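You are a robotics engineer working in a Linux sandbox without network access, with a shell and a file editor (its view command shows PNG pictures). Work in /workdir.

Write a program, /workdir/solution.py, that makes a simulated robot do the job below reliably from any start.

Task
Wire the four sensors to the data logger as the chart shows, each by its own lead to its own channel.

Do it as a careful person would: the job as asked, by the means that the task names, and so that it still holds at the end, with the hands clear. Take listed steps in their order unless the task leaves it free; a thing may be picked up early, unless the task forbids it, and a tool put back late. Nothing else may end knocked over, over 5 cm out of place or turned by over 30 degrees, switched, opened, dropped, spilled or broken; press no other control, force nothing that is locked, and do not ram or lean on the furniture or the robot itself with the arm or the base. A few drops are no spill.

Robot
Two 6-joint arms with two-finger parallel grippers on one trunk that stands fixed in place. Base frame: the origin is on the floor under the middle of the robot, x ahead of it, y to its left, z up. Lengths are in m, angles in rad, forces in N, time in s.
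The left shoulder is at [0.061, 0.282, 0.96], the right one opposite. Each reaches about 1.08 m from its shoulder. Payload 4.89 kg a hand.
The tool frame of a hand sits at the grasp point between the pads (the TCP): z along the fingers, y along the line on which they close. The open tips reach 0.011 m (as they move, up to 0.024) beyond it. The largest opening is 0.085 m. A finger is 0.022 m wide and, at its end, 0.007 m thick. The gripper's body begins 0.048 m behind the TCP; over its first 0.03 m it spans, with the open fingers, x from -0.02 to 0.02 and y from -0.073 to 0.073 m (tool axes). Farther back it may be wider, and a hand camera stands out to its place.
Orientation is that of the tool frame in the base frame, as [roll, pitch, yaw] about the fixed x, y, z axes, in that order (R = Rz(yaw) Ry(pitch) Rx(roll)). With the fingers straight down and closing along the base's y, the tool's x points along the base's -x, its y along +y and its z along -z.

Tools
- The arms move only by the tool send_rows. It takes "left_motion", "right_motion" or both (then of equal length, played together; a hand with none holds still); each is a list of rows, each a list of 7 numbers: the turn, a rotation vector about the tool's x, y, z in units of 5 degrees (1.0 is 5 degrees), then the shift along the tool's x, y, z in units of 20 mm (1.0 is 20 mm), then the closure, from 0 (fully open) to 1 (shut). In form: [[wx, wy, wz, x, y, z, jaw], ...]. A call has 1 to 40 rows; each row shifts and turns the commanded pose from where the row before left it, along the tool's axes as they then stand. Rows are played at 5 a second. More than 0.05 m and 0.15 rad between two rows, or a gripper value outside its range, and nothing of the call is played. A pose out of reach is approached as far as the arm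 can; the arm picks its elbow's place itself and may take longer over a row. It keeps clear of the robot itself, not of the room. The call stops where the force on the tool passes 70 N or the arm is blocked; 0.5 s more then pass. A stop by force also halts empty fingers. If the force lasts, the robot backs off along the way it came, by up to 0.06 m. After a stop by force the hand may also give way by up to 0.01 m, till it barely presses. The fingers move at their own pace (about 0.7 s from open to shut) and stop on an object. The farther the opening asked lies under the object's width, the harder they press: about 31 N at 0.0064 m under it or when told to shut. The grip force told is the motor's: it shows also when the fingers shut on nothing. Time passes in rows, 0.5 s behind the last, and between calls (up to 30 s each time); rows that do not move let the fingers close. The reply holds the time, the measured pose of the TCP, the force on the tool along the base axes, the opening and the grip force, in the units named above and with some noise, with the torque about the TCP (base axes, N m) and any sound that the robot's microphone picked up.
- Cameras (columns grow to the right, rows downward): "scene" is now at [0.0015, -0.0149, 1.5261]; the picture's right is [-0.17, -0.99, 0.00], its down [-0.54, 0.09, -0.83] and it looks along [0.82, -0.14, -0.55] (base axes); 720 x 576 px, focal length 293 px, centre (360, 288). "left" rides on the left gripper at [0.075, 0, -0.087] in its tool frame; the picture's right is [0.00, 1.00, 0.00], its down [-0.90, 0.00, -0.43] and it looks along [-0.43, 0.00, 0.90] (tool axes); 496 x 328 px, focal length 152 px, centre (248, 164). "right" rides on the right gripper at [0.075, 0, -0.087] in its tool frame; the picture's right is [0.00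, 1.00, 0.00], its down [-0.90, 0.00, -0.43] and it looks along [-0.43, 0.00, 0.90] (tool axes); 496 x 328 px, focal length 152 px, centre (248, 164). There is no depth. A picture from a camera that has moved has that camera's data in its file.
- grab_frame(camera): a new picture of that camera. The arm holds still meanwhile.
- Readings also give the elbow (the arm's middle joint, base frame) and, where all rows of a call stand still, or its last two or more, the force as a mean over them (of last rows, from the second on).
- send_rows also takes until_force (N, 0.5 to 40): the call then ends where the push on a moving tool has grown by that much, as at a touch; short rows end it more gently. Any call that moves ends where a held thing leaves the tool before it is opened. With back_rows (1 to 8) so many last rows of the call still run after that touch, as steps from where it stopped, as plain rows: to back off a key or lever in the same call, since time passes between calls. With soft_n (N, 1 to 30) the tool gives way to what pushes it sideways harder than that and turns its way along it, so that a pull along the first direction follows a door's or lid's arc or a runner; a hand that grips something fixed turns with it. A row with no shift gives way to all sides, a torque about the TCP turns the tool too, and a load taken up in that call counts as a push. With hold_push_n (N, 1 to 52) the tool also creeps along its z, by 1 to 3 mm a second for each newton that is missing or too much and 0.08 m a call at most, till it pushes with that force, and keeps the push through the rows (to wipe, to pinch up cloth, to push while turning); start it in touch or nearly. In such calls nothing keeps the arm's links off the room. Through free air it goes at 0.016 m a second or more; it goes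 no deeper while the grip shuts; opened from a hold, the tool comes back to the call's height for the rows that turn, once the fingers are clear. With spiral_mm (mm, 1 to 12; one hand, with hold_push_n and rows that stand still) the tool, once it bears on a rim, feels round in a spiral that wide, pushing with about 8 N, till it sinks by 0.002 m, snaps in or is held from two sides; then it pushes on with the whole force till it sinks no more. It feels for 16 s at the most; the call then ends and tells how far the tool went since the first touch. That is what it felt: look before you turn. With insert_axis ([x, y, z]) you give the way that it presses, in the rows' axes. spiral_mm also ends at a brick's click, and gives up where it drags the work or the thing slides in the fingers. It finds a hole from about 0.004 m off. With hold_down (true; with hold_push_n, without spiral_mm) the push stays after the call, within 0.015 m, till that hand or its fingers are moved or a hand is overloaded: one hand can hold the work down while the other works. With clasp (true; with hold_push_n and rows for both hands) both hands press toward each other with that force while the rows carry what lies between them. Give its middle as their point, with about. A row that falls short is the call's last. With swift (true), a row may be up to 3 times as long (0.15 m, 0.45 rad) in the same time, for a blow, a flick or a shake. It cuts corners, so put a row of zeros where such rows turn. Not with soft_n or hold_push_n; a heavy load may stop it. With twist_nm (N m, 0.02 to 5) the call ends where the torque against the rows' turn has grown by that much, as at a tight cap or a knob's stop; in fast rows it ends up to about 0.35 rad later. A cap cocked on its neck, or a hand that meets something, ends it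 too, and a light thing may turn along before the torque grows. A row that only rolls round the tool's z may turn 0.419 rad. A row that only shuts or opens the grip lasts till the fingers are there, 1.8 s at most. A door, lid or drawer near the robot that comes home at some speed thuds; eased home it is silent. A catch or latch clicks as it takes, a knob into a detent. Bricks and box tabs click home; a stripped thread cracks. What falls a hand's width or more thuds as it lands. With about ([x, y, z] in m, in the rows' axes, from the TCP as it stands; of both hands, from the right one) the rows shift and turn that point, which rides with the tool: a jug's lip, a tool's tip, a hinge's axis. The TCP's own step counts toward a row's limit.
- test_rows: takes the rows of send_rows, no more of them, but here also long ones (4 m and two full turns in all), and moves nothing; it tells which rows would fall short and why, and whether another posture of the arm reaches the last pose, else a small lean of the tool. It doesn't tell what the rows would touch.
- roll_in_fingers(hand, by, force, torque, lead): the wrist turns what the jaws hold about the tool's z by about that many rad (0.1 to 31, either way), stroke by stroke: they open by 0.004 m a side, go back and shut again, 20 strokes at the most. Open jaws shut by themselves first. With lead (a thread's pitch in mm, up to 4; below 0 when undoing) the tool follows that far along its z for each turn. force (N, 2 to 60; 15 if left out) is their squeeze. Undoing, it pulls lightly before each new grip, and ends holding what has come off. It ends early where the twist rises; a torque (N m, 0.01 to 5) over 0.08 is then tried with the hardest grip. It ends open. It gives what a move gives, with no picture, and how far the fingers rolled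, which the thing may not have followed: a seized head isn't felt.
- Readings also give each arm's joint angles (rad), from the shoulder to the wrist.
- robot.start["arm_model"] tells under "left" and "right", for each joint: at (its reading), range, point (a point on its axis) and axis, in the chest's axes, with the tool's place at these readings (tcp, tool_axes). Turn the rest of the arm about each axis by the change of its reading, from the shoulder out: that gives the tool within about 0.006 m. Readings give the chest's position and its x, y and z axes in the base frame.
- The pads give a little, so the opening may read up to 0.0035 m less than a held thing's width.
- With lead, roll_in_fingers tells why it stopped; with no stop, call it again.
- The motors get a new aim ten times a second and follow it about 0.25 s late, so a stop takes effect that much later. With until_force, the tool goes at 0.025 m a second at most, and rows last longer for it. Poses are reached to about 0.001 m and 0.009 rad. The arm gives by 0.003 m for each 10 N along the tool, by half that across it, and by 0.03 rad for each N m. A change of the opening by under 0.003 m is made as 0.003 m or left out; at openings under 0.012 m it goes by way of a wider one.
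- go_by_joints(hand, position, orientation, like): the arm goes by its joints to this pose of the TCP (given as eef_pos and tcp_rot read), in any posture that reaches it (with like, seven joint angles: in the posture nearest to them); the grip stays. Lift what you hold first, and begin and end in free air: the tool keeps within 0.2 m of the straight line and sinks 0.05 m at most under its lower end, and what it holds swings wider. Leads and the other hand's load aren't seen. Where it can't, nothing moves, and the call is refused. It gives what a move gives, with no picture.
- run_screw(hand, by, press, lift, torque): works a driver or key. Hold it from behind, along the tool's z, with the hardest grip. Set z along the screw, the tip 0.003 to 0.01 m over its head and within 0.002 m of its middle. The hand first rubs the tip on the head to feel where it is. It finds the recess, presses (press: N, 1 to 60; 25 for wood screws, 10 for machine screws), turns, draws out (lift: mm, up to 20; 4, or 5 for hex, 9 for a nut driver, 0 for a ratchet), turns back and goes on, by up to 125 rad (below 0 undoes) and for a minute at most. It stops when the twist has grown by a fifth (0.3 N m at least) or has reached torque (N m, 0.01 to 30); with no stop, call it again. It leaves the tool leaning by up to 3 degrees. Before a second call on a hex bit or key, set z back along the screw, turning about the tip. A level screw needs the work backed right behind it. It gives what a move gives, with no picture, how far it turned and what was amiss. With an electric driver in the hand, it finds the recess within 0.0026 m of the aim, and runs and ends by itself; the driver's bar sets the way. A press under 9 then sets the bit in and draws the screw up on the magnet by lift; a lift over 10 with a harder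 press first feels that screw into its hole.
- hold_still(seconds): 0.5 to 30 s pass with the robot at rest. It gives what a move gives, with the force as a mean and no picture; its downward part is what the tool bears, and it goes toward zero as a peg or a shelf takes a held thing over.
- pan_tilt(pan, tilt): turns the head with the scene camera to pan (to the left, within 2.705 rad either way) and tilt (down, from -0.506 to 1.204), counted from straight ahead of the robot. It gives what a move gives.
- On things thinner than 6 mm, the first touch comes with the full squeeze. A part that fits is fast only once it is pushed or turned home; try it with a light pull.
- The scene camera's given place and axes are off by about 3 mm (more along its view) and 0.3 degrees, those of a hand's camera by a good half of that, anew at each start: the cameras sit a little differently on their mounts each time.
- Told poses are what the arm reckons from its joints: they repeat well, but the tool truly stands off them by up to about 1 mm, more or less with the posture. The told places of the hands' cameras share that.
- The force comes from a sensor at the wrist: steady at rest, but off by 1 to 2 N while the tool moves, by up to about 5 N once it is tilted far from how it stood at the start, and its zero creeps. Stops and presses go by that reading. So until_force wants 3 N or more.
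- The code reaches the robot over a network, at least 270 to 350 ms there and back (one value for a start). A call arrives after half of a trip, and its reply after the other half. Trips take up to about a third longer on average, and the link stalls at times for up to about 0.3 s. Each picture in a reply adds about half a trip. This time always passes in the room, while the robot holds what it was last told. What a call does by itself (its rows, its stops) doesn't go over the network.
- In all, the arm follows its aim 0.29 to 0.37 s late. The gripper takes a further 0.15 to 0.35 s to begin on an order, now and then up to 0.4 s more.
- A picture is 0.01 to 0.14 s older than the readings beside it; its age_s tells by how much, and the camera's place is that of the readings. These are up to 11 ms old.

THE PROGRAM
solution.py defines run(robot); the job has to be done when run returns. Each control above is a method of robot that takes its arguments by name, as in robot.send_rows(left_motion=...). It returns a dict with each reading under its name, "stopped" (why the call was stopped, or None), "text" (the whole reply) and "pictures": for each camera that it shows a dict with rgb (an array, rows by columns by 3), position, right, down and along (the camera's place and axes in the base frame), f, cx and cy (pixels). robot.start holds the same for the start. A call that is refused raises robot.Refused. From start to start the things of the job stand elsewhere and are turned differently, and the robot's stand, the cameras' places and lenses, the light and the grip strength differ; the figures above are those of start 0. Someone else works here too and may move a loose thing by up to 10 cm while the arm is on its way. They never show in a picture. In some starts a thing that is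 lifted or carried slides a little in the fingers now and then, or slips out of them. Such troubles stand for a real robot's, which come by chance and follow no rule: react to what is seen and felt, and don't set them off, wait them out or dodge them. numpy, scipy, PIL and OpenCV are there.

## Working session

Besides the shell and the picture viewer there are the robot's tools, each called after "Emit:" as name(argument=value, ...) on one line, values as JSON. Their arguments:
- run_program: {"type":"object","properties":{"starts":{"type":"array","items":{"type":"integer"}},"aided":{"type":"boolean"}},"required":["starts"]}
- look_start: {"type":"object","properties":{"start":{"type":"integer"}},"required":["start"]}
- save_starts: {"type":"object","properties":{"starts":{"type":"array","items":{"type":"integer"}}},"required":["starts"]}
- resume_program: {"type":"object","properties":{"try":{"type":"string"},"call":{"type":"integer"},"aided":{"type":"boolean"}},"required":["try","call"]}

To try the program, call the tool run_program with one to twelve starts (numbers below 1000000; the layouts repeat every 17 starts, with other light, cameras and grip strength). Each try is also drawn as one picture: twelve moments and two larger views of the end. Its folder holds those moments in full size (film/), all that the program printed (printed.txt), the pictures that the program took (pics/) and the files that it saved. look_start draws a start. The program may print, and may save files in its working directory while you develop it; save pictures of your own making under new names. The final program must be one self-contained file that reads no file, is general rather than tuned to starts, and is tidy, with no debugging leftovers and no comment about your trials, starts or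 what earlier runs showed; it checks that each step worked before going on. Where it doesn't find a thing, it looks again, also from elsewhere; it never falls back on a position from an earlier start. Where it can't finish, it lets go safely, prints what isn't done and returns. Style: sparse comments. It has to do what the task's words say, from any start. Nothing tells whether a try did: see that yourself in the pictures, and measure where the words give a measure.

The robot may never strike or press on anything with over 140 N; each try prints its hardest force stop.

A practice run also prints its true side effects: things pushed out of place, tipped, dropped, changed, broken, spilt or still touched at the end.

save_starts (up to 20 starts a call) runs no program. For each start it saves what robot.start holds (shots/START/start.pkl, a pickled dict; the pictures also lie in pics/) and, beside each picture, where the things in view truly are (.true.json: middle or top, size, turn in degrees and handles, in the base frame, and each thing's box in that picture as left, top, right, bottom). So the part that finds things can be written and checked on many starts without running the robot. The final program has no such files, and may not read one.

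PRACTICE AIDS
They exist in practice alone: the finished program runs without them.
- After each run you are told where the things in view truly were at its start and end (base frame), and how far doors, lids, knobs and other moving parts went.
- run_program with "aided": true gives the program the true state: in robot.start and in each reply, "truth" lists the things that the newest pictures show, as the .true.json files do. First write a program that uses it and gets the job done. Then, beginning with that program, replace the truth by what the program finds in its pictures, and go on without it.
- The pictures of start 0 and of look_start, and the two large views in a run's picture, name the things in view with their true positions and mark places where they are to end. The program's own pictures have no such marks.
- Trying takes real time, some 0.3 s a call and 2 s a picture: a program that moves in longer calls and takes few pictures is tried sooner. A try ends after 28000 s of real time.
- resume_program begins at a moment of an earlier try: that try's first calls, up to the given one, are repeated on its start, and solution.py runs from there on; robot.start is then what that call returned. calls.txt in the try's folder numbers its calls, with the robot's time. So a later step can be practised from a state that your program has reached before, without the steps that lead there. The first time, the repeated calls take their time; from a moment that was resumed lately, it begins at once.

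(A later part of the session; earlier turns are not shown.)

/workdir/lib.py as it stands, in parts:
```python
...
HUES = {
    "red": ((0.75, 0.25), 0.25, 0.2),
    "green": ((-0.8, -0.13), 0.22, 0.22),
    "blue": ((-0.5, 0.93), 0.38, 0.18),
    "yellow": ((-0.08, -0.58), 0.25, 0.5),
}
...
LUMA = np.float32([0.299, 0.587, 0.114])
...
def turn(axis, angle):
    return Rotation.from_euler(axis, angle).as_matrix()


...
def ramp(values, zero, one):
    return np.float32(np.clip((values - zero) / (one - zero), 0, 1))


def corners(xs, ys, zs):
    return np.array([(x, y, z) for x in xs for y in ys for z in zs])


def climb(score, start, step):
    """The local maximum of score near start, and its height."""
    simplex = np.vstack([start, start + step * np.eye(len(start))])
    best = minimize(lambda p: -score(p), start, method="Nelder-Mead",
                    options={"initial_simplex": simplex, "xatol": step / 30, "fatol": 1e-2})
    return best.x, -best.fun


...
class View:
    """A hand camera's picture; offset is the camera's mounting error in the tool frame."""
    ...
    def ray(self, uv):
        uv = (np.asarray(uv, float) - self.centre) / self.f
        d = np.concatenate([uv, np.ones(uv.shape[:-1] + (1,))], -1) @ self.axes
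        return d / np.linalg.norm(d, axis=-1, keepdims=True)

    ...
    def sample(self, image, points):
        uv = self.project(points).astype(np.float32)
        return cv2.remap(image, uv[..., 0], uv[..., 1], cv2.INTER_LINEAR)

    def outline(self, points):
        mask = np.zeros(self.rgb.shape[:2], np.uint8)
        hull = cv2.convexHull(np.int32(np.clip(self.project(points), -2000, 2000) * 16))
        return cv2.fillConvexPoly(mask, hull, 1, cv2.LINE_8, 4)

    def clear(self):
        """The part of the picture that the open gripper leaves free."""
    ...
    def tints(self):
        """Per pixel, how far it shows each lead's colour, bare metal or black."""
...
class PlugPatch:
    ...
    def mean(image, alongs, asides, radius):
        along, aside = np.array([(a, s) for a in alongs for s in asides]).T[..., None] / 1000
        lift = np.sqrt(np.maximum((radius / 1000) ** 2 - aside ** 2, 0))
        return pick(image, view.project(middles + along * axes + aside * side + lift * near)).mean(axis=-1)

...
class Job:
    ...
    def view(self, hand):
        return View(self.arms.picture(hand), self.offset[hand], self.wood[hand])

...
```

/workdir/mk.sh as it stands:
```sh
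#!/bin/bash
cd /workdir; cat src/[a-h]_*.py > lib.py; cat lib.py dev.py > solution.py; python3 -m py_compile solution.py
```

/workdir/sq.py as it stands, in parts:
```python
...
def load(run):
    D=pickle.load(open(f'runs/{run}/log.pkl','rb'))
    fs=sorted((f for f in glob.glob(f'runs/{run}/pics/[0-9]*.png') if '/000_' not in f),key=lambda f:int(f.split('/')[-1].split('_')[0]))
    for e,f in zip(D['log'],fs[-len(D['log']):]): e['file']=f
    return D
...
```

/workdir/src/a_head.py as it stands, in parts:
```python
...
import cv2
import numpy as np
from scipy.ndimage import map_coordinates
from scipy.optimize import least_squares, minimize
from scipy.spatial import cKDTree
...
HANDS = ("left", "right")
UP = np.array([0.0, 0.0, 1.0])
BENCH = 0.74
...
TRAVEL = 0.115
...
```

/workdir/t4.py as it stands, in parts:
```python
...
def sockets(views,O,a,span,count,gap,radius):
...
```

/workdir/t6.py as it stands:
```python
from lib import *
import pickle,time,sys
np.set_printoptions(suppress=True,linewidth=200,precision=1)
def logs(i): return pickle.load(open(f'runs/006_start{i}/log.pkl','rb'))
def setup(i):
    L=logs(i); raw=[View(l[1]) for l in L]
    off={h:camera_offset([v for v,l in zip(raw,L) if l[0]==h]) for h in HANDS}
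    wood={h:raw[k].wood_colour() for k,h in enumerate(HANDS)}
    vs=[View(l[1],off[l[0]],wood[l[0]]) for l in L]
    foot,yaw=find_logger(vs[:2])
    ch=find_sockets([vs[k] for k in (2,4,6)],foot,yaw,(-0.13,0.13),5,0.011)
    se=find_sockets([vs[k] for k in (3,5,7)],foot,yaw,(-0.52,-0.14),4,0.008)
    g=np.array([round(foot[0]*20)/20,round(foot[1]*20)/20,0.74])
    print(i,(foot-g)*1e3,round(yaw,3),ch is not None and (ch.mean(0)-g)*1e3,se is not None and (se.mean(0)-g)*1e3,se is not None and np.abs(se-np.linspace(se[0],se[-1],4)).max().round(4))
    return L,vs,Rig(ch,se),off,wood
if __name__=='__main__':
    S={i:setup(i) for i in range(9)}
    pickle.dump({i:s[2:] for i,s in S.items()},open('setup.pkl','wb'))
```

```bash
cd /workdir; python3 - <<'E'
from t6 import *
import PIL; print(PIL.__version__, cv2.__version__)
ims=[]
for i in (0,1,3,6):
    L=logs(i); ims.append(L[9][1]['rgb'][...,::-1])
L=logs(0); ims+= [L[5][1]['rgb'][...,::-1], L[2][1]['rgb'][...,::-1]]
cv2.imwrite('v/a.png',cv2.resize(np.vstack([np.hstack(ims[k:k+2]) for k in (0,2,4)]),None,fx=1.5,fy=1.5,interpolation=cv2.INTER_CUBIC))
E
```

```text
12.3.0 4.12.0
```

View /workdir/v/a.png

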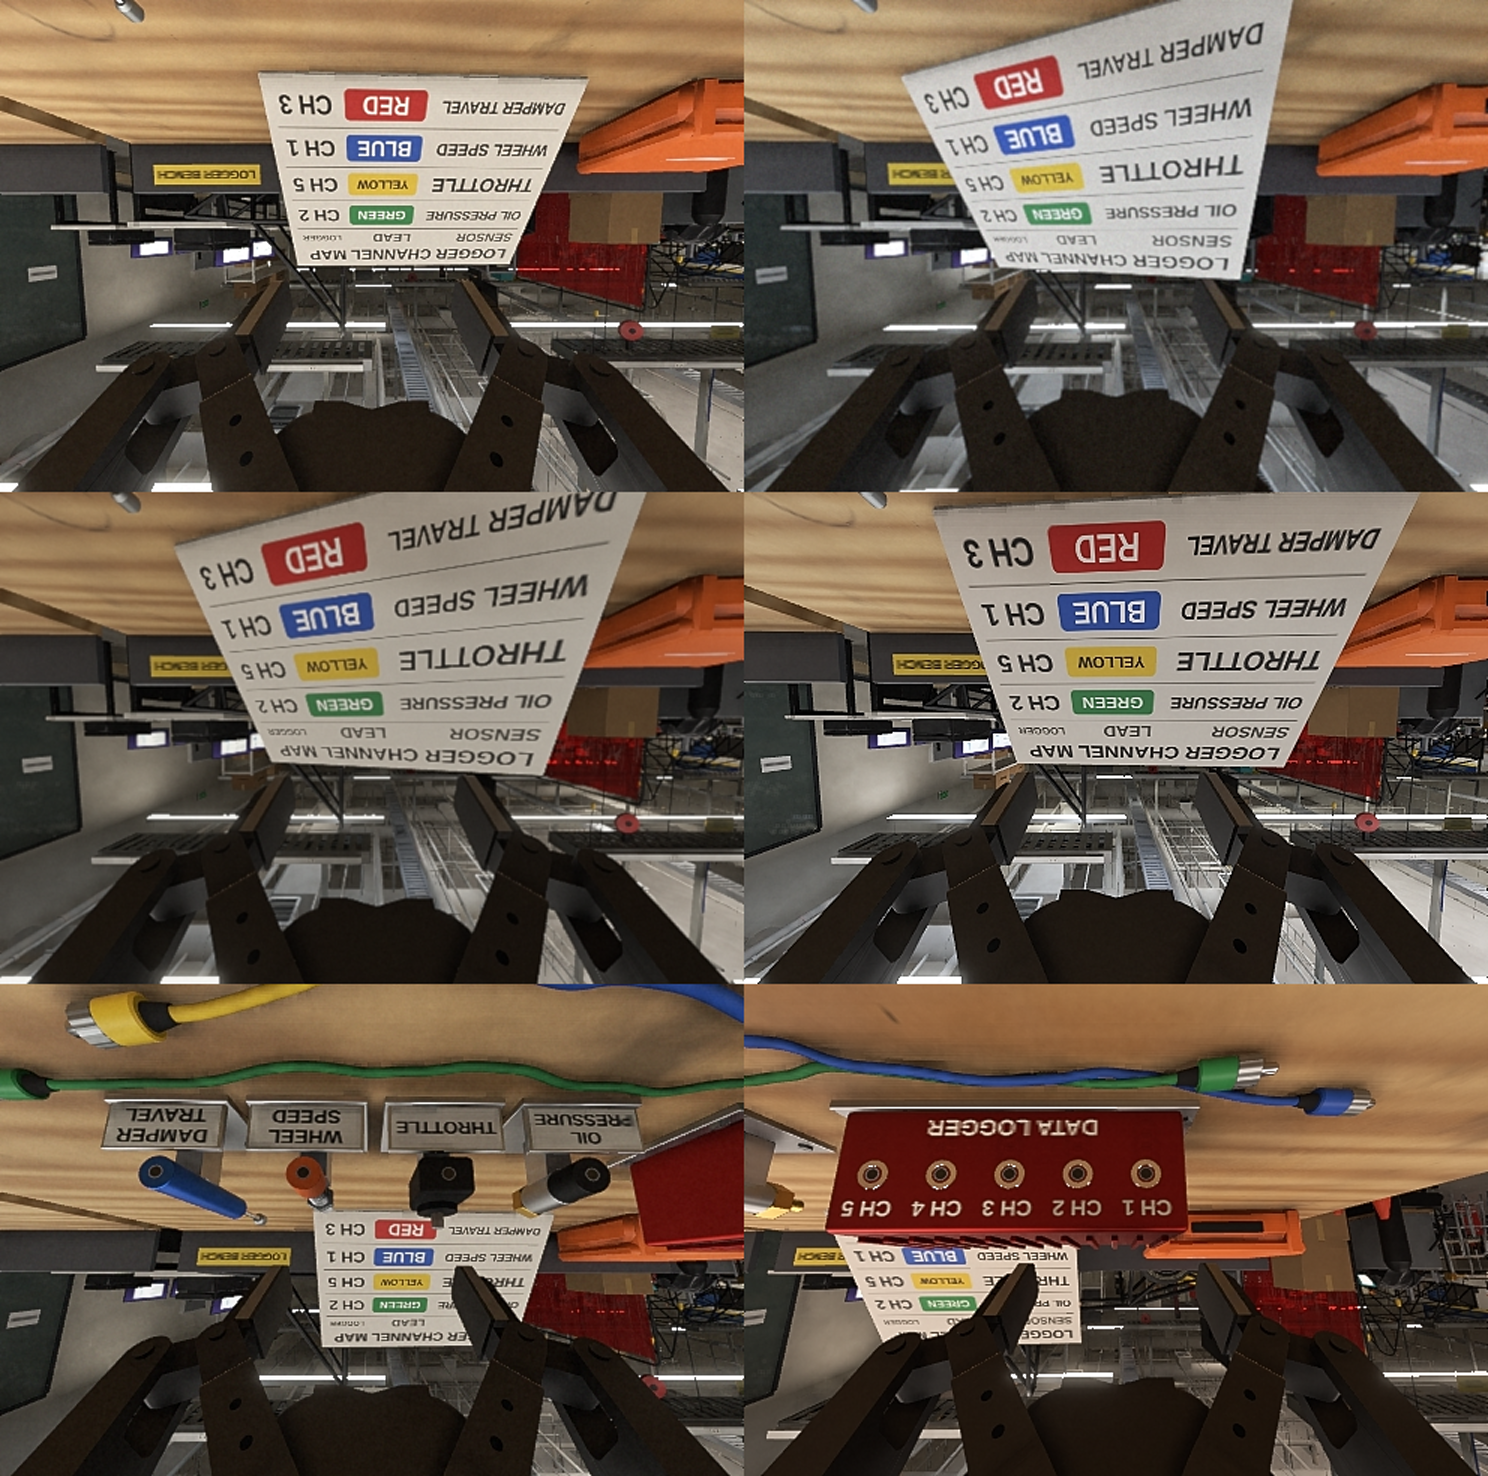

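```bash
cd /workdir; cat > t14.py <<'E'
from t6 import *
S=pickle.load(open('setup.pkl','rb'))
def patches(view):
    paper = view.tints["metal"] * ramp(view.rgb @ LUMA / (view.wood @ LUMA), 0.5, 0.7)
    found = {}
    for colour in HUES:
        mask = cv2.morphologyEx(np.uint8(view.tints[colour] > 0.5), cv2.MORPH_CLOSE, np.ones((3, 3), np.uint8))
        best = 0.0
        for contour in cv2.findContours(mask, cv2.RETR_EXTERNAL, cv2.CHAIN_APPROX_NONE)[0]:
            if cv2.contourArea(contour) < 60: continue
            shape = cv2.fillConvexPoly(np.zeros_like(mask), cv2.convexHull(contour), 1)
            rim = cv2.dilate(shape, np.ones((7, 7), np.uint8)) > cv2.dilate(shape, np.ones((3, 3), np.uint8))
            q=paper[rim].mean()
            print(colour, shape.sum(), round(q,2),end=' | ')
            if q > best: best, found[colour] = q, shape
    print()
    return found
ims=[]
for i in range(9):
    rig,off,wood=S[i]; L=logs(i); v=View(L[9][1],off['right'],wood['right'])
    P=patches(v)
    cs={c:v.ray(np.argwhere(m).mean(0)[::-1]) for c,m in P.items()}
    order=sorted(cs,key=lambda c:-cs[c][2]); mid=np.mean(list(cs.values()),axis=0); mid=v.eye+mid*(0.86-v.eye[2])/mid[2]
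    def frame(p): return p[:3], turn('z',5*p[3])@turn('y',5*p[4])
    def overlap(p):
        o,R=frame(p); s=0
        for k,c in enumerate(order):
            m=v.outline(o+corners([0],(-p[5],p[5]),(1.5-k)*0.045+np.array([-p[6],p[6]]))@R.T)
            s+=(m&P[c]).sum()/(m|P[c]).sum()
        return s*10
    p=np.array([*mid,0,0.03,0.035,0.015])
    for _ in range(4): p,q=climb(overlap,p,0.02)
    print(i,order,p[:3]*1e3,np.degrees(p[3:5]*5),p[5:]*1e3,q)
    o,R=frame(p); Y,Z=np.meshgrid(np.arange(0.2,-0.14,-0.001),np.arange(0.11,-0.11,-0.001))
    ims.append(v.sample(v.rgb,o+np.stack([0*Y,Y,Z],-1)@R.T)[...,::-1])
cv2.imwrite('v/a.png',np.vstack([np.hstack(ims[k:k+3]) for k in (0,3,6)]))
E
python3 t14.py
```

```text
red 148 0.31 | red 3873 0.06 | red 1070 0.98 | green 541 1.0 | blue 887 1.0 | yellow 562 0.84 | yellow 903 0.0 | 
0 ['green', 'yellow', 'blue', 'red'] [1113.5 -169.   853.5] [-2.8 24.9] [45.1 13.6] 36.951509430553
red 110 0.35 | red 2794 0.01 | red 1423 0.99 | green 604 1.0 | blue 128 0.38 | blue 1092 1.0 | yellow 700 0.9 | yellow 552 0.19 | 
1 ['green', 'yellow', 'blue', 'red'] [1075.9 -319.2  858.2] [16.9 30.6] [44.3 13.8] 37.65255123453507
red 147 0.51 | red 3542 0.28 | red 94 0.99 | red 2659 1.0 | green 1190 1.0 | blue 2549 1.0 | yellow 516 0.16 | yellow 1538 0.93 | 
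2 ['green', 'yellow', 'blue', 'red'] [1047.1  -66.9  857.4] [-13.2  29.8] [45.4 14.1] 38.362253748086616
red 155 0.56 | red 236 0.13 | red 1521 0.22 | red 2037 1.0 | green 813 1.0 | blue 1494 1.0 | yellow 687 0.16 | yellow 965 0.94 | 
3 ['green', 'yellow', 'blue', 'red'] [1094.5 -226.6  857.5] [15.4 30. ] [44.7 14.3] 38.04101601574415
red 157 0.42 | red 3888 0.09 | red 188 0.0 | red 1347 1.0 | green 583 1.0 | blue 995 1.0 | yellow 652 0.84 | yellow 677 0.13 | 
4 ['green', 'yellow', 'blue', 'red'] [1075.4 -166.6  859. ] [-0.1 33.2] [44.3 13.2] 38.3848112737053
red 149 0.28 | red 318 0.0 | red 1550 0.98 | green 603 1.0 | blue 1184 1.0 | yellow 736 0.95 | yellow 178 0.28 | 
5 ['green', 'yellow', 'blue', 'red'] [1119.4 -176.4  857.2] [-0.8 33.3] [43.  12.7] 38.01973957395174
red 135 0.56 | red 2383 0.27 | red 135 0.0 | red 2481 1.0 | green 864 1.0 | blue 1738 1.0 | yellow 816 0.12 | yellow 1077 0.88 | 
6 ['green', 'yellow', 'blue', 'red'] [1036.4 -293.6  857.9] [ 3.7 33.4] [44.8 14.4] 38.362209595347025
red 155 0.31 | red 1649 0.24 | red 100 0.0 | red 891 0.99 | green 1352 1.0 | blue 3542 1.0 | yellow 613 0.15 | yellow 1997 0.91 | 
7 ['green', 'yellow', 'blue', 'red'] [1027.8  -65.1  857. ] [-4.2 31.8] [44.6 14.2] 38.1252164012995
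red 149 0.23 | red 1122 0.0 | red 2276 1.0 | green 838 1.0 | blue 1631 1.0 | yellow 95 0.64 | yellow 424 0.21 | yellow 1032 0.95 | 
8 ['green', 'yellow', 'blue', 'red'] [1091.6 -248.3  858.7] [11.4 30.3] [44.9 14.3] 38.13184462172054[ WARN:0@4.365] global loadsave.cpp:1063 imwrite_ Unsupported depth image for selected encoder is fallbacked to CV_8U.
```

View /workdir/v/a.png

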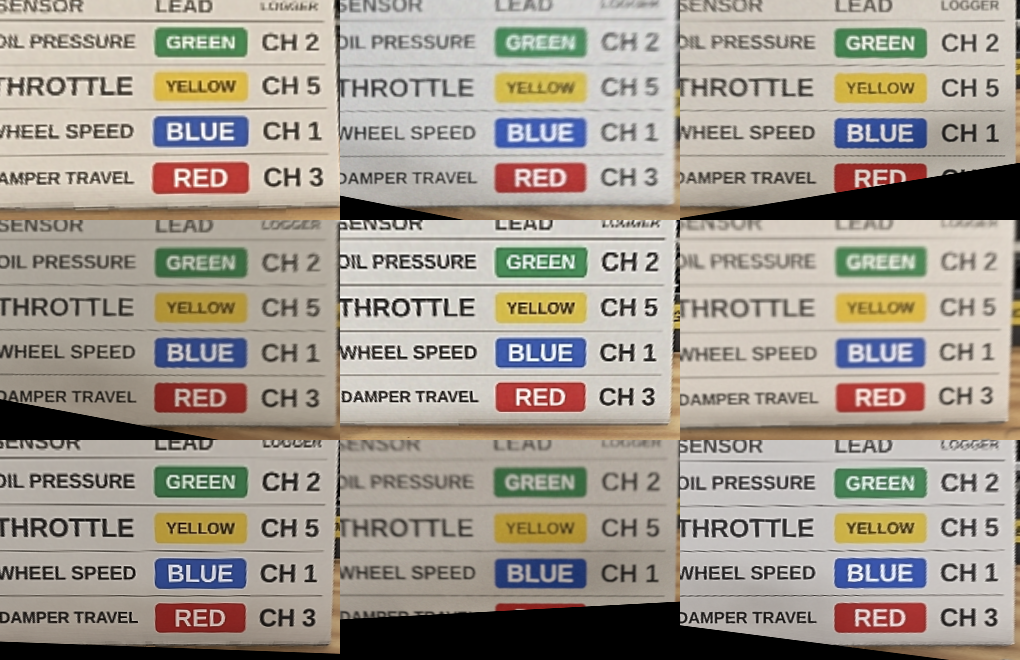

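```bash
cd /workdir; cat > src/g_chart.py <<'E'
# ---------------------------------------------------------------- lettering and chart

def wall(middle, R, half_width, half_height):
    """A millimetre grid on a face that is seen along the first axis of R."""
    y, z = np.meshgrid(np.arange(half_width, -half_width, -0.001), np.arange(half_height, -half_height, -0.001))
    return middle + np.stack([0 * y, y, z], axis=-1) @ R.T


def likeness(ink, text):
    """The best correlation of a patch of lettering with that text, at any likely size."""
    page = Image.new("L", (600, 160))
    ImageDraw.Draw(page).text((300, 80), text, 255, ImageFont.load_default(48), "mm", align="center", stroke_width=1)
    left, top, right, bottom = page.getbbox()
    word = np.float32(page.crop((left - 10, top - 4, right + 10, bottom + 4)))
    ink = cv2.GaussianBlur(ink, (0, 0), 0.7)
    best = -1.0
    for width in ink.shape[1] * np.geomspace(0.62, 1, 17):
        for stretch in (0.9, 1.0, 1.1, 1.2):
            size = int(width), min(int(stretch * width * word.shape[0] / word.shape[1]), ink.shape[0])
            model = cv2.GaussianBlur(cv2.resize(word, size, interpolation=cv2.INTER_AREA), (0, 0), 1.1)
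            best = max(best, cv2.matchTemplate(ink, model, cv2.TM_CCOEFF_NORMED).max())
    return best


def read(inks, texts):
    """For each patch of lettering the index of its own text, or None if that isn't clear."""
    scores = np.array([[likeness(ink, text) for text in texts] for ink in inks])
    best, second = sorted((scores[range(len(inks)), order] for order in permutations(range(len(texts)), len(inks))),
                          key=sum, reverse=True)[:2]
    order = max(permutations(range(len(texts)), len(inks)), key=lambda order: scores[range(len(inks)), order].sum())
    read.log = best, sum(best) - sum(second), scores
    return order


def chart_rows(view):
    """Per lead colour, the middle of its patch on the chart, and the chart's axes; or None."""
    paper = view.tints["metal"] * ramp(view.rgb @ LUMA / (view.wood @ LUMA), 0.4, 0.6)

    def on_paper(shape):
        rim = cv2.dilate(shape, np.ones((7, 7), np.uint8)) > cv2.dilate(shape, np.ones((3, 3), np.uint8))
        return paper[rim].mean() > 0.7

    patches = {}
    for colour in HUES:
        mask = cv2.morphologyEx(np.uint8(view.tints[colour] > 0.5), cv2.MORPH_CLOSE, np.ones((3, 3), np.uint8))
        contours, _ = cv2.findContours(mask, cv2.RETR_EXTERNAL, cv2.CHAIN_APPROX_SIMPLE)
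        shapes = [cv2.fillConvexPoly(0 * mask, cv2.convexHull(c), 1) for c in contours if cv2.contourArea(c) > 80]
        shapes = [shape for shape in shapes if on_paper(shape)]
        if not shapes:
            return None
        patches[colour] = max(shapes, key=np.sum)
    rays = {colour: view.ray(np.argwhere(shape).mean(axis=0)[::-1]) for colour, shape in patches.items()}
    order = sorted(rays, key=lambda colour: -rays[colour][2])
    sight = np.mean(list(rays.values()), axis=0)

    def layout(p):
        R = turn("z", 5 * p[3]) @ turn("y", 5 * p[4])
        return {colour: p[:3] + (1.5 - k) * 0.045 * R[:, 2] for k, colour in enumerate(order)}, R

    def overlap(p):
        rows, R = layout(p)
        shapes = {c: view.outline(middle + corners([0], (-0.045, 0.045), (-0.014, 0.014)) @ R.T)
                  for c, middle in rows.items()}
        return 25 * sum(np.sum(shapes[c] & patches[c]) / np.sum(shapes[c] | patches[c]) for c in order)

    p = np.array([*(view.eye + sight * 0.13 / np.linalg.norm(rays[order[0]] - rays[order[-1]])), 0.0, 0.1])
    for _ in range(3):
        p, percent = climb(overlap, p, 0.02)
    chart_rows.log = p, percent
    return layout(p) if percent > 75 else None


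def read_chart(view):
    """Per lead colour, the indices of its sensor's name and its channel's name; or None."""
    found = chart_rows(view)
    if found is None:
        return None
    rows, R = found
    ink = -view.rgb @ LUMA
    names = read([view.sample(ink, wall(row + 0.135 * R[:, 1], R, 0.085, 0.02)) for row in rows.values()], SENSORS)
    read_chart.log = [read.log]
    numbers = read([view.sample(ink, wall(row - 0.088 * R[:, 1], R, 0.042, 0.02)) for row in rows.values()], CHANNELS)
    read_chart.log.append(read.log)
    return names and numbers and dict(zip(rows, zip(names, numbers)))


E
python3 - <<'E'
s=open('/workdir/src/a_head.py').read()
s=s.replace("import numpy as np\n","import numpy as np\nfrom PIL import Image, ImageDraw, ImageFont\n")
s=s.replace("UP = np.array",'SENSORS = ("OIL PRESSURE", "THROTTLE", "WHEEL SPEED", "DAMPER TRAVEL")\nCHANNELS = ("CH 1", "CH 2", "CH 3", "CH 4", "CH 5")\nUP = np.array')
open('/workdir/src/a_head.py','w').write(s)
E
./mk.sh; cat > t14.py <<'E'
from t6 import *
np.set_printoptions(precision=2)
S=pickle.load(open('setup.pkl','rb')); ims=[]
for i in range(9):
    rig,off,wood=S[i]; L=logs(i); v=View(L[9][1],off['right'],wood['right']); t=time.time()
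    r=read_chart(v); print(i,r,round(chart_rows.log[1]),round(time.time()-t,1))
    if r: 
        for l in read_chart.log: print('   ',l[0],round(l[1],3))
    row=[]
    for h,ks,dz,w,hh in (('right',(3,5,7),-0.027,0.04,0.018),('left',(2,4,6),0.022,0.02,0.012)):
        vs=[View(L[k][1],off[h],wood[h]) for k in ks]; R=turn('z',rig.yaw[h])
        for s in rig.sockets[h]:
            v=min(vs,key=lambda v:np.linalg.norm(v.eye-s))
            im=v.sample(v.rgb,wall(s+dz*UP,R,w,hh))[...,::-1]; row.append(np.pad(im,((0,38-len(im)),(0,2),(0,0))))
    ims.append(np.hstack(row))
cv2.imwrite('v/a.png',cv2.resize(np.uint8(np.vstack(ims)),None,fx=2.4,fy=2.4))
E
python3 t14.py
```

```text
0 {'green': (0, 1), 'yellow': (1, 4), 'blue': (2, 0), 'red': (3, 2)} 95 1.2
    [0.85 0.87 0.8  0.81] 0.718
    [0.94 0.92 0.92 0.92] 0.07
1 {'green': (0, 1), 'yellow': (1, 4), 'blue': (2, 0), 'red': (3, 2)} 94 1.3
    [0.86 0.89 0.78 0.76] 0.674
    [0.91 0.89 0.92 0.91] 0.078
2 {'green': (0, 1), 'yellow': (1, 4), 'blue': (2, 0), 'red': (3, 2)} 96 1.2
    [0.88 0.87 0.8  0.81] 0.715
    [0.92 0.89 0.93 0.23] 0.006
3 {'green': (0, 1), 'yellow': (1, 4), 'blue': (2, 0), 'red': (3, 2)} 95 1.2
    [0.88 0.87 0.8  0.61] 0.594
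    [0.91 0.92 0.93 0.94] 0.087
4 {'green': (0, 1), 'yellow': (1, 4), 'blue': (2, 0), 'red': (3, 2)} 95 1.2
    [0.88 0.89 0.8  0.8 ] 0.747
    [0.93 0.9  0.91 0.94] 0.082
5 {'green': (0, 1), 'yellow': (1, 4), 'blue': (2, 0), 'red': (3, 2)} 93 1.2
    [0.85 0.88 0.85 0.8 ] 0.726
    [0.93 0.93 0.93 0.94] 0.078
6 {'green': (0, 1), 'yellow': (1, 4), 'blue': (2, 0), 'red': (3, 2)} 96 1.2
    [0.87 0.89 0.83 0.78] 0.725
    [0.93 0.92 0.92 0.91] 0.076
7 {'green': (0, 1), 'yellow': (1, 4), 'blue': (2, 0), 'red': (3, 3)} 95 1.2
    [0.86 0.9  0.86 1.  ] 0.449
    [0.94 0.91 0.91 0.53] 0.045
8 {'green': (0, 1), 'yellow': (1, 4), 'blue': (2, 0), 'red': (3, 2)} 95 1.2
    [0.85 0.86 0.77 0.76] 0.685
    [0.95 0.93 0.93 0.93] 0.082
```

View /workdir/v/a.png

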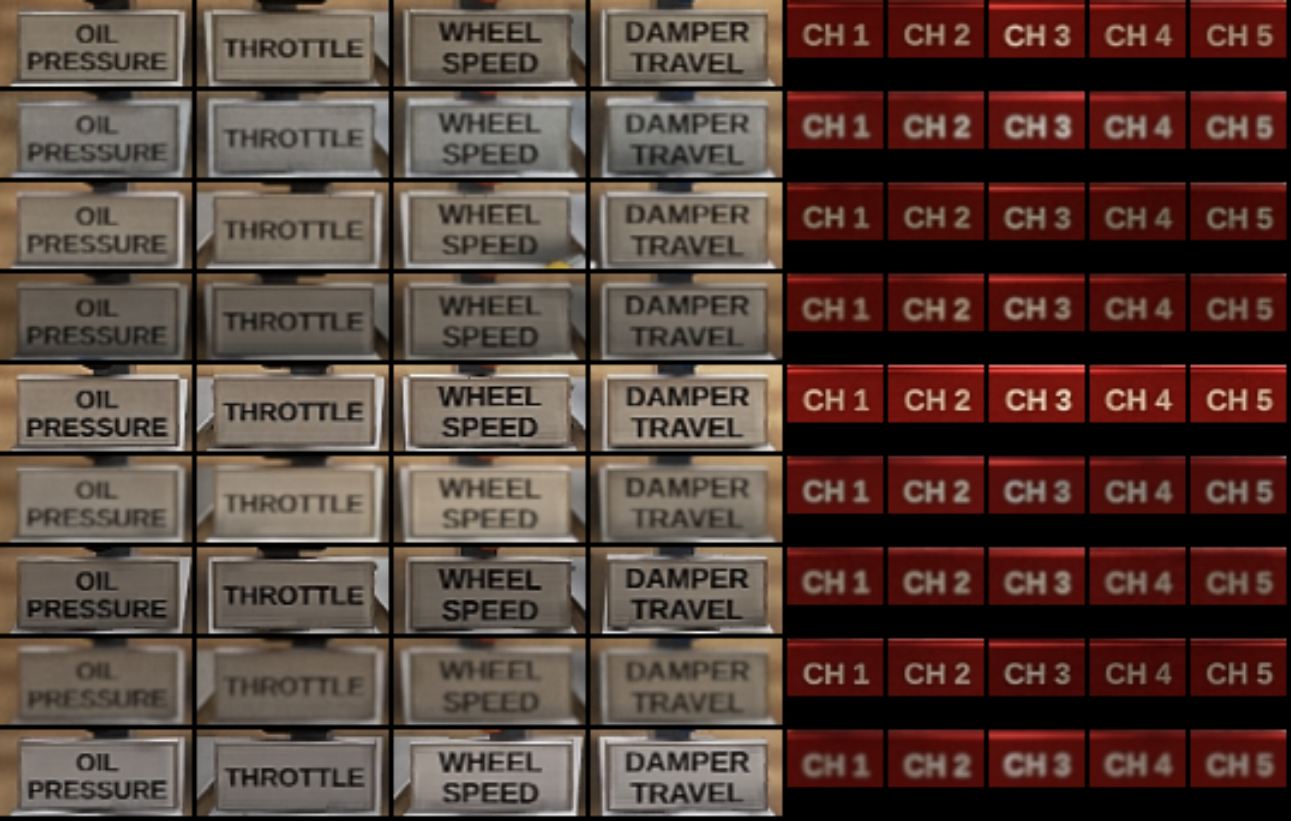

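```bash
cd /workdir; python3 - <<'E'
s=open('/workdir/src/g_chart.py').read()
a=s.index("def read(inks"); b=s.index("def chart_rows")
s=s[:a]+'''def read(inks, texts, least):
    """For each patch of lettering the index of its own text, or None if that isn't clear."""
    scores = np.array([[likeness(ink, text) for text in texts] for ink in inks])
    orders = np.array(list(permutations(range(len(texts)), len(inks))))
    fits = scores[np.arange(len(inks)), orders]
    second, best = fits.sum(axis=1).argsort()[-2:]
    read.log.append((fits[best].min(), np.sum(fits[best] - fits[second])))
    return orders[best].tolist() if fits[best].min() > least and np.sum(fits[best] - fits[second]) > 0.03 else None
read.log = []


def read_labels(views, sockets, yaw, hand):
    """The sockets by the index of the name on their label, or None."""
    if hand == "left":
        texts, sign, up, size = CHANNELS, 1, 0.021, (0.021, 0.009)
    else:
        texts, sign, up, size = [name.replace(" ", "\\n") for name in SENSORS], -1, -0.028, (0.04, 0.018)
    inks = []
    for socket in sockets:
        view = min(views, key=lambda v: np.linalg.norm(v.eye - socket))
        inks.append(view.sample(sign * view.rgb @ LUMA, wall(socket + up * UP, turn("z", yaw), *size)))
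    names = read(inks, texts, 0.4)
    return names and dict(zip(names, sockets))


'''+s[b:]
a=s.index("    ink = -view.rgb @ LUMA")
s=s[:a]+'''    columns = []
    for texts, aside, half, least in ((SENSORS, 0.135, 0.085, 0.55), (CHANNELS, -0.088, 0.042, 0.78)):
        cells = [wall(row + aside * R[:, 1], R, half, 0.02) for row in rows.values()]
        if min(view.sample(view.clear(), cell).mean() for cell in cells) < 0.9:
            return None
        columns.append(read([view.sample(-view.rgb @ LUMA, cell) for cell in cells], texts, least))
    return dict(zip(rows, zip(*columns))) if all(columns) else None


'''
open('/workdir/src/g_chart.py','w').write(s)
E
./mk.sh; cat > t14.py <<'E'
from t6 import *
np.set_printoptions(precision=2)
S=pickle.load(open('setup.pkl','rb')); ims=[]
for i in range(9):
    rig,off,wood=S[i]; L=logs(i); v=View(L[9][1],off['right'],wood['right']); t=time.time(); read.log.clear()
    r=read_chart(v); o=[]
    for h,ks in (('right',(3,5,7)),('left',(2,4,6))):
        vs=[View(L[k][1],off[h],wood[h]) for k in ks]
        o.append(list(read_labels(vs,rig.sockets[h],rig.yaw[h],h) or []))
    print(i,r and list(r.values()),o,np.array(read.log).ravel())
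E
python3 t14.py
```

```text
0 [(0, 1), (1, 4), (2, 0), (3, 2)] [[0, 1, 2, 3], [0, 1, 2, 3, 4]] [0.8  0.72 0.92 0.07 0.8  0.63 0.88 0.05]
1 [(0, 1), (1, 4), (2, 0), (3, 2)] [[0, 1, 2, 3], [0, 1, 2, 3, 4]] [0.76 0.67 0.89 0.08 0.75 0.56 0.91 0.04]
2 None [[0, 1, 2, 3], [0, 1, 2, 3, 4]] [0.8  0.72 0.76 0.55 0.9  0.04]
3 None [[0, 1, 2, 3], [0, 1, 2, 3, 4]] [0.79 0.58 0.91 0.04]
4 [(0, 1), (1, 4), (2, 0), (3, 2)] [[0, 1, 2, 3], [0, 1, 2, 3, 4]] [0.8  0.75 0.9  0.08 0.79 0.55 0.88 0.06]
5 [(0, 1), (1, 4), (2, 0), (3, 2)] [[0, 1, 2, 3], [0, 1, 2, 3, 4]] [0.8  0.73 0.93 0.08 0.81 0.55 0.89 0.04]
6 [(0, 1), (1, 4), (2, 0), (3, 2)] [[0, 1, 2, 3], [0, 1, 2, 3, 4]] [0.78 0.73 0.91 0.08 0.81 0.61 0.92 0.04]
7 None [[0, 1, 2, 3], [0, 1, 2, 3, 4]] [0.82 0.56 0.86 0.05]
8 None [[0, 1, 2, 3], [0, 1, 2, 3, 4]] [0.77 0.6  0.91 0.05]
```

```bash
cd /workdir; python3 - <<'E'
s=open('/workdir/src/g_chart.py').read()
s=s.replace('''    """A millimetre grid on a face that is seen along the first axis of R."""
    y, z = np.meshgrid(np.arange(half_width, -half_width, -0.001), np.arange(half_height, -half_height, -0.001))
''','''    """A grid of 40 rows on a face that is seen along the first axis of R."""
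    y, z = np.meshgrid(np.arange(half_width, -half_width, -half_height / 20), np.linspace(half_height, -half_height, 40))
''').replace("> 0.03 else","> 0.025 else").replace("read(inks, texts, 0.4)","read(inks, texts, 0.55)")
open('/workdir/src/g_chart.py','w').write(s)
E
./mk.sh; python3 t14.py
```

```text
0 [(0, 1), (1, 4), (2, 0), (3, 2)] [[0, 1, 2, 3], [0, 1, 2, 3, 4]] [0.8  0.74 0.94 0.1  0.8  0.67 0.93 0.09]
1 [(0, 1), (1, 4), (2, 0), (3, 2)] [[0, 1, 2, 3], [0, 1, 2, 3, 4]] [0.77 0.67 0.9  0.08 0.76 0.58 0.89 0.08]
2 None [[0, 1, 2, 3], [0, 1, 2, 3, 4]] [0.8  0.74 0.75 0.62 0.91 0.08]
3 None [[0, 1, 2, 3], [0, 1, 2, 3, 4]] [0.8  0.65 0.91 0.08]
4 [(0, 1), (1, 4), (2, 0), (3, 2)] [[0, 1, 2, 3], [0, 1, 2, 3, 4]] [0.79 0.72 0.91 0.08 0.8  0.61 0.92 0.1 ]
5 [(0, 1), (1, 4), (2, 0), (3, 2)] [[0, 1, 2, 3], [0, 1, 2, 3, 4]] [0.79 0.7  0.92 0.07 0.83 0.6  0.92 0.08]
6 [(0, 1), (1, 4), (2, 0), (3, 2)] [[0, 1, 2, 3], [0, 1, 2, 3, 4]] [0.76 0.69 0.91 0.07 0.81 0.66 0.89 0.08]
7 None [[0, 1, 2, 3], [0, 1, 2, 3, 4]] [0.83 0.61 0.92 0.1 ]
8 None [[0, 1, 2, 3], [0, 1, 2, 3, 4]] [0.8  0.67 0.84 0.05]
```

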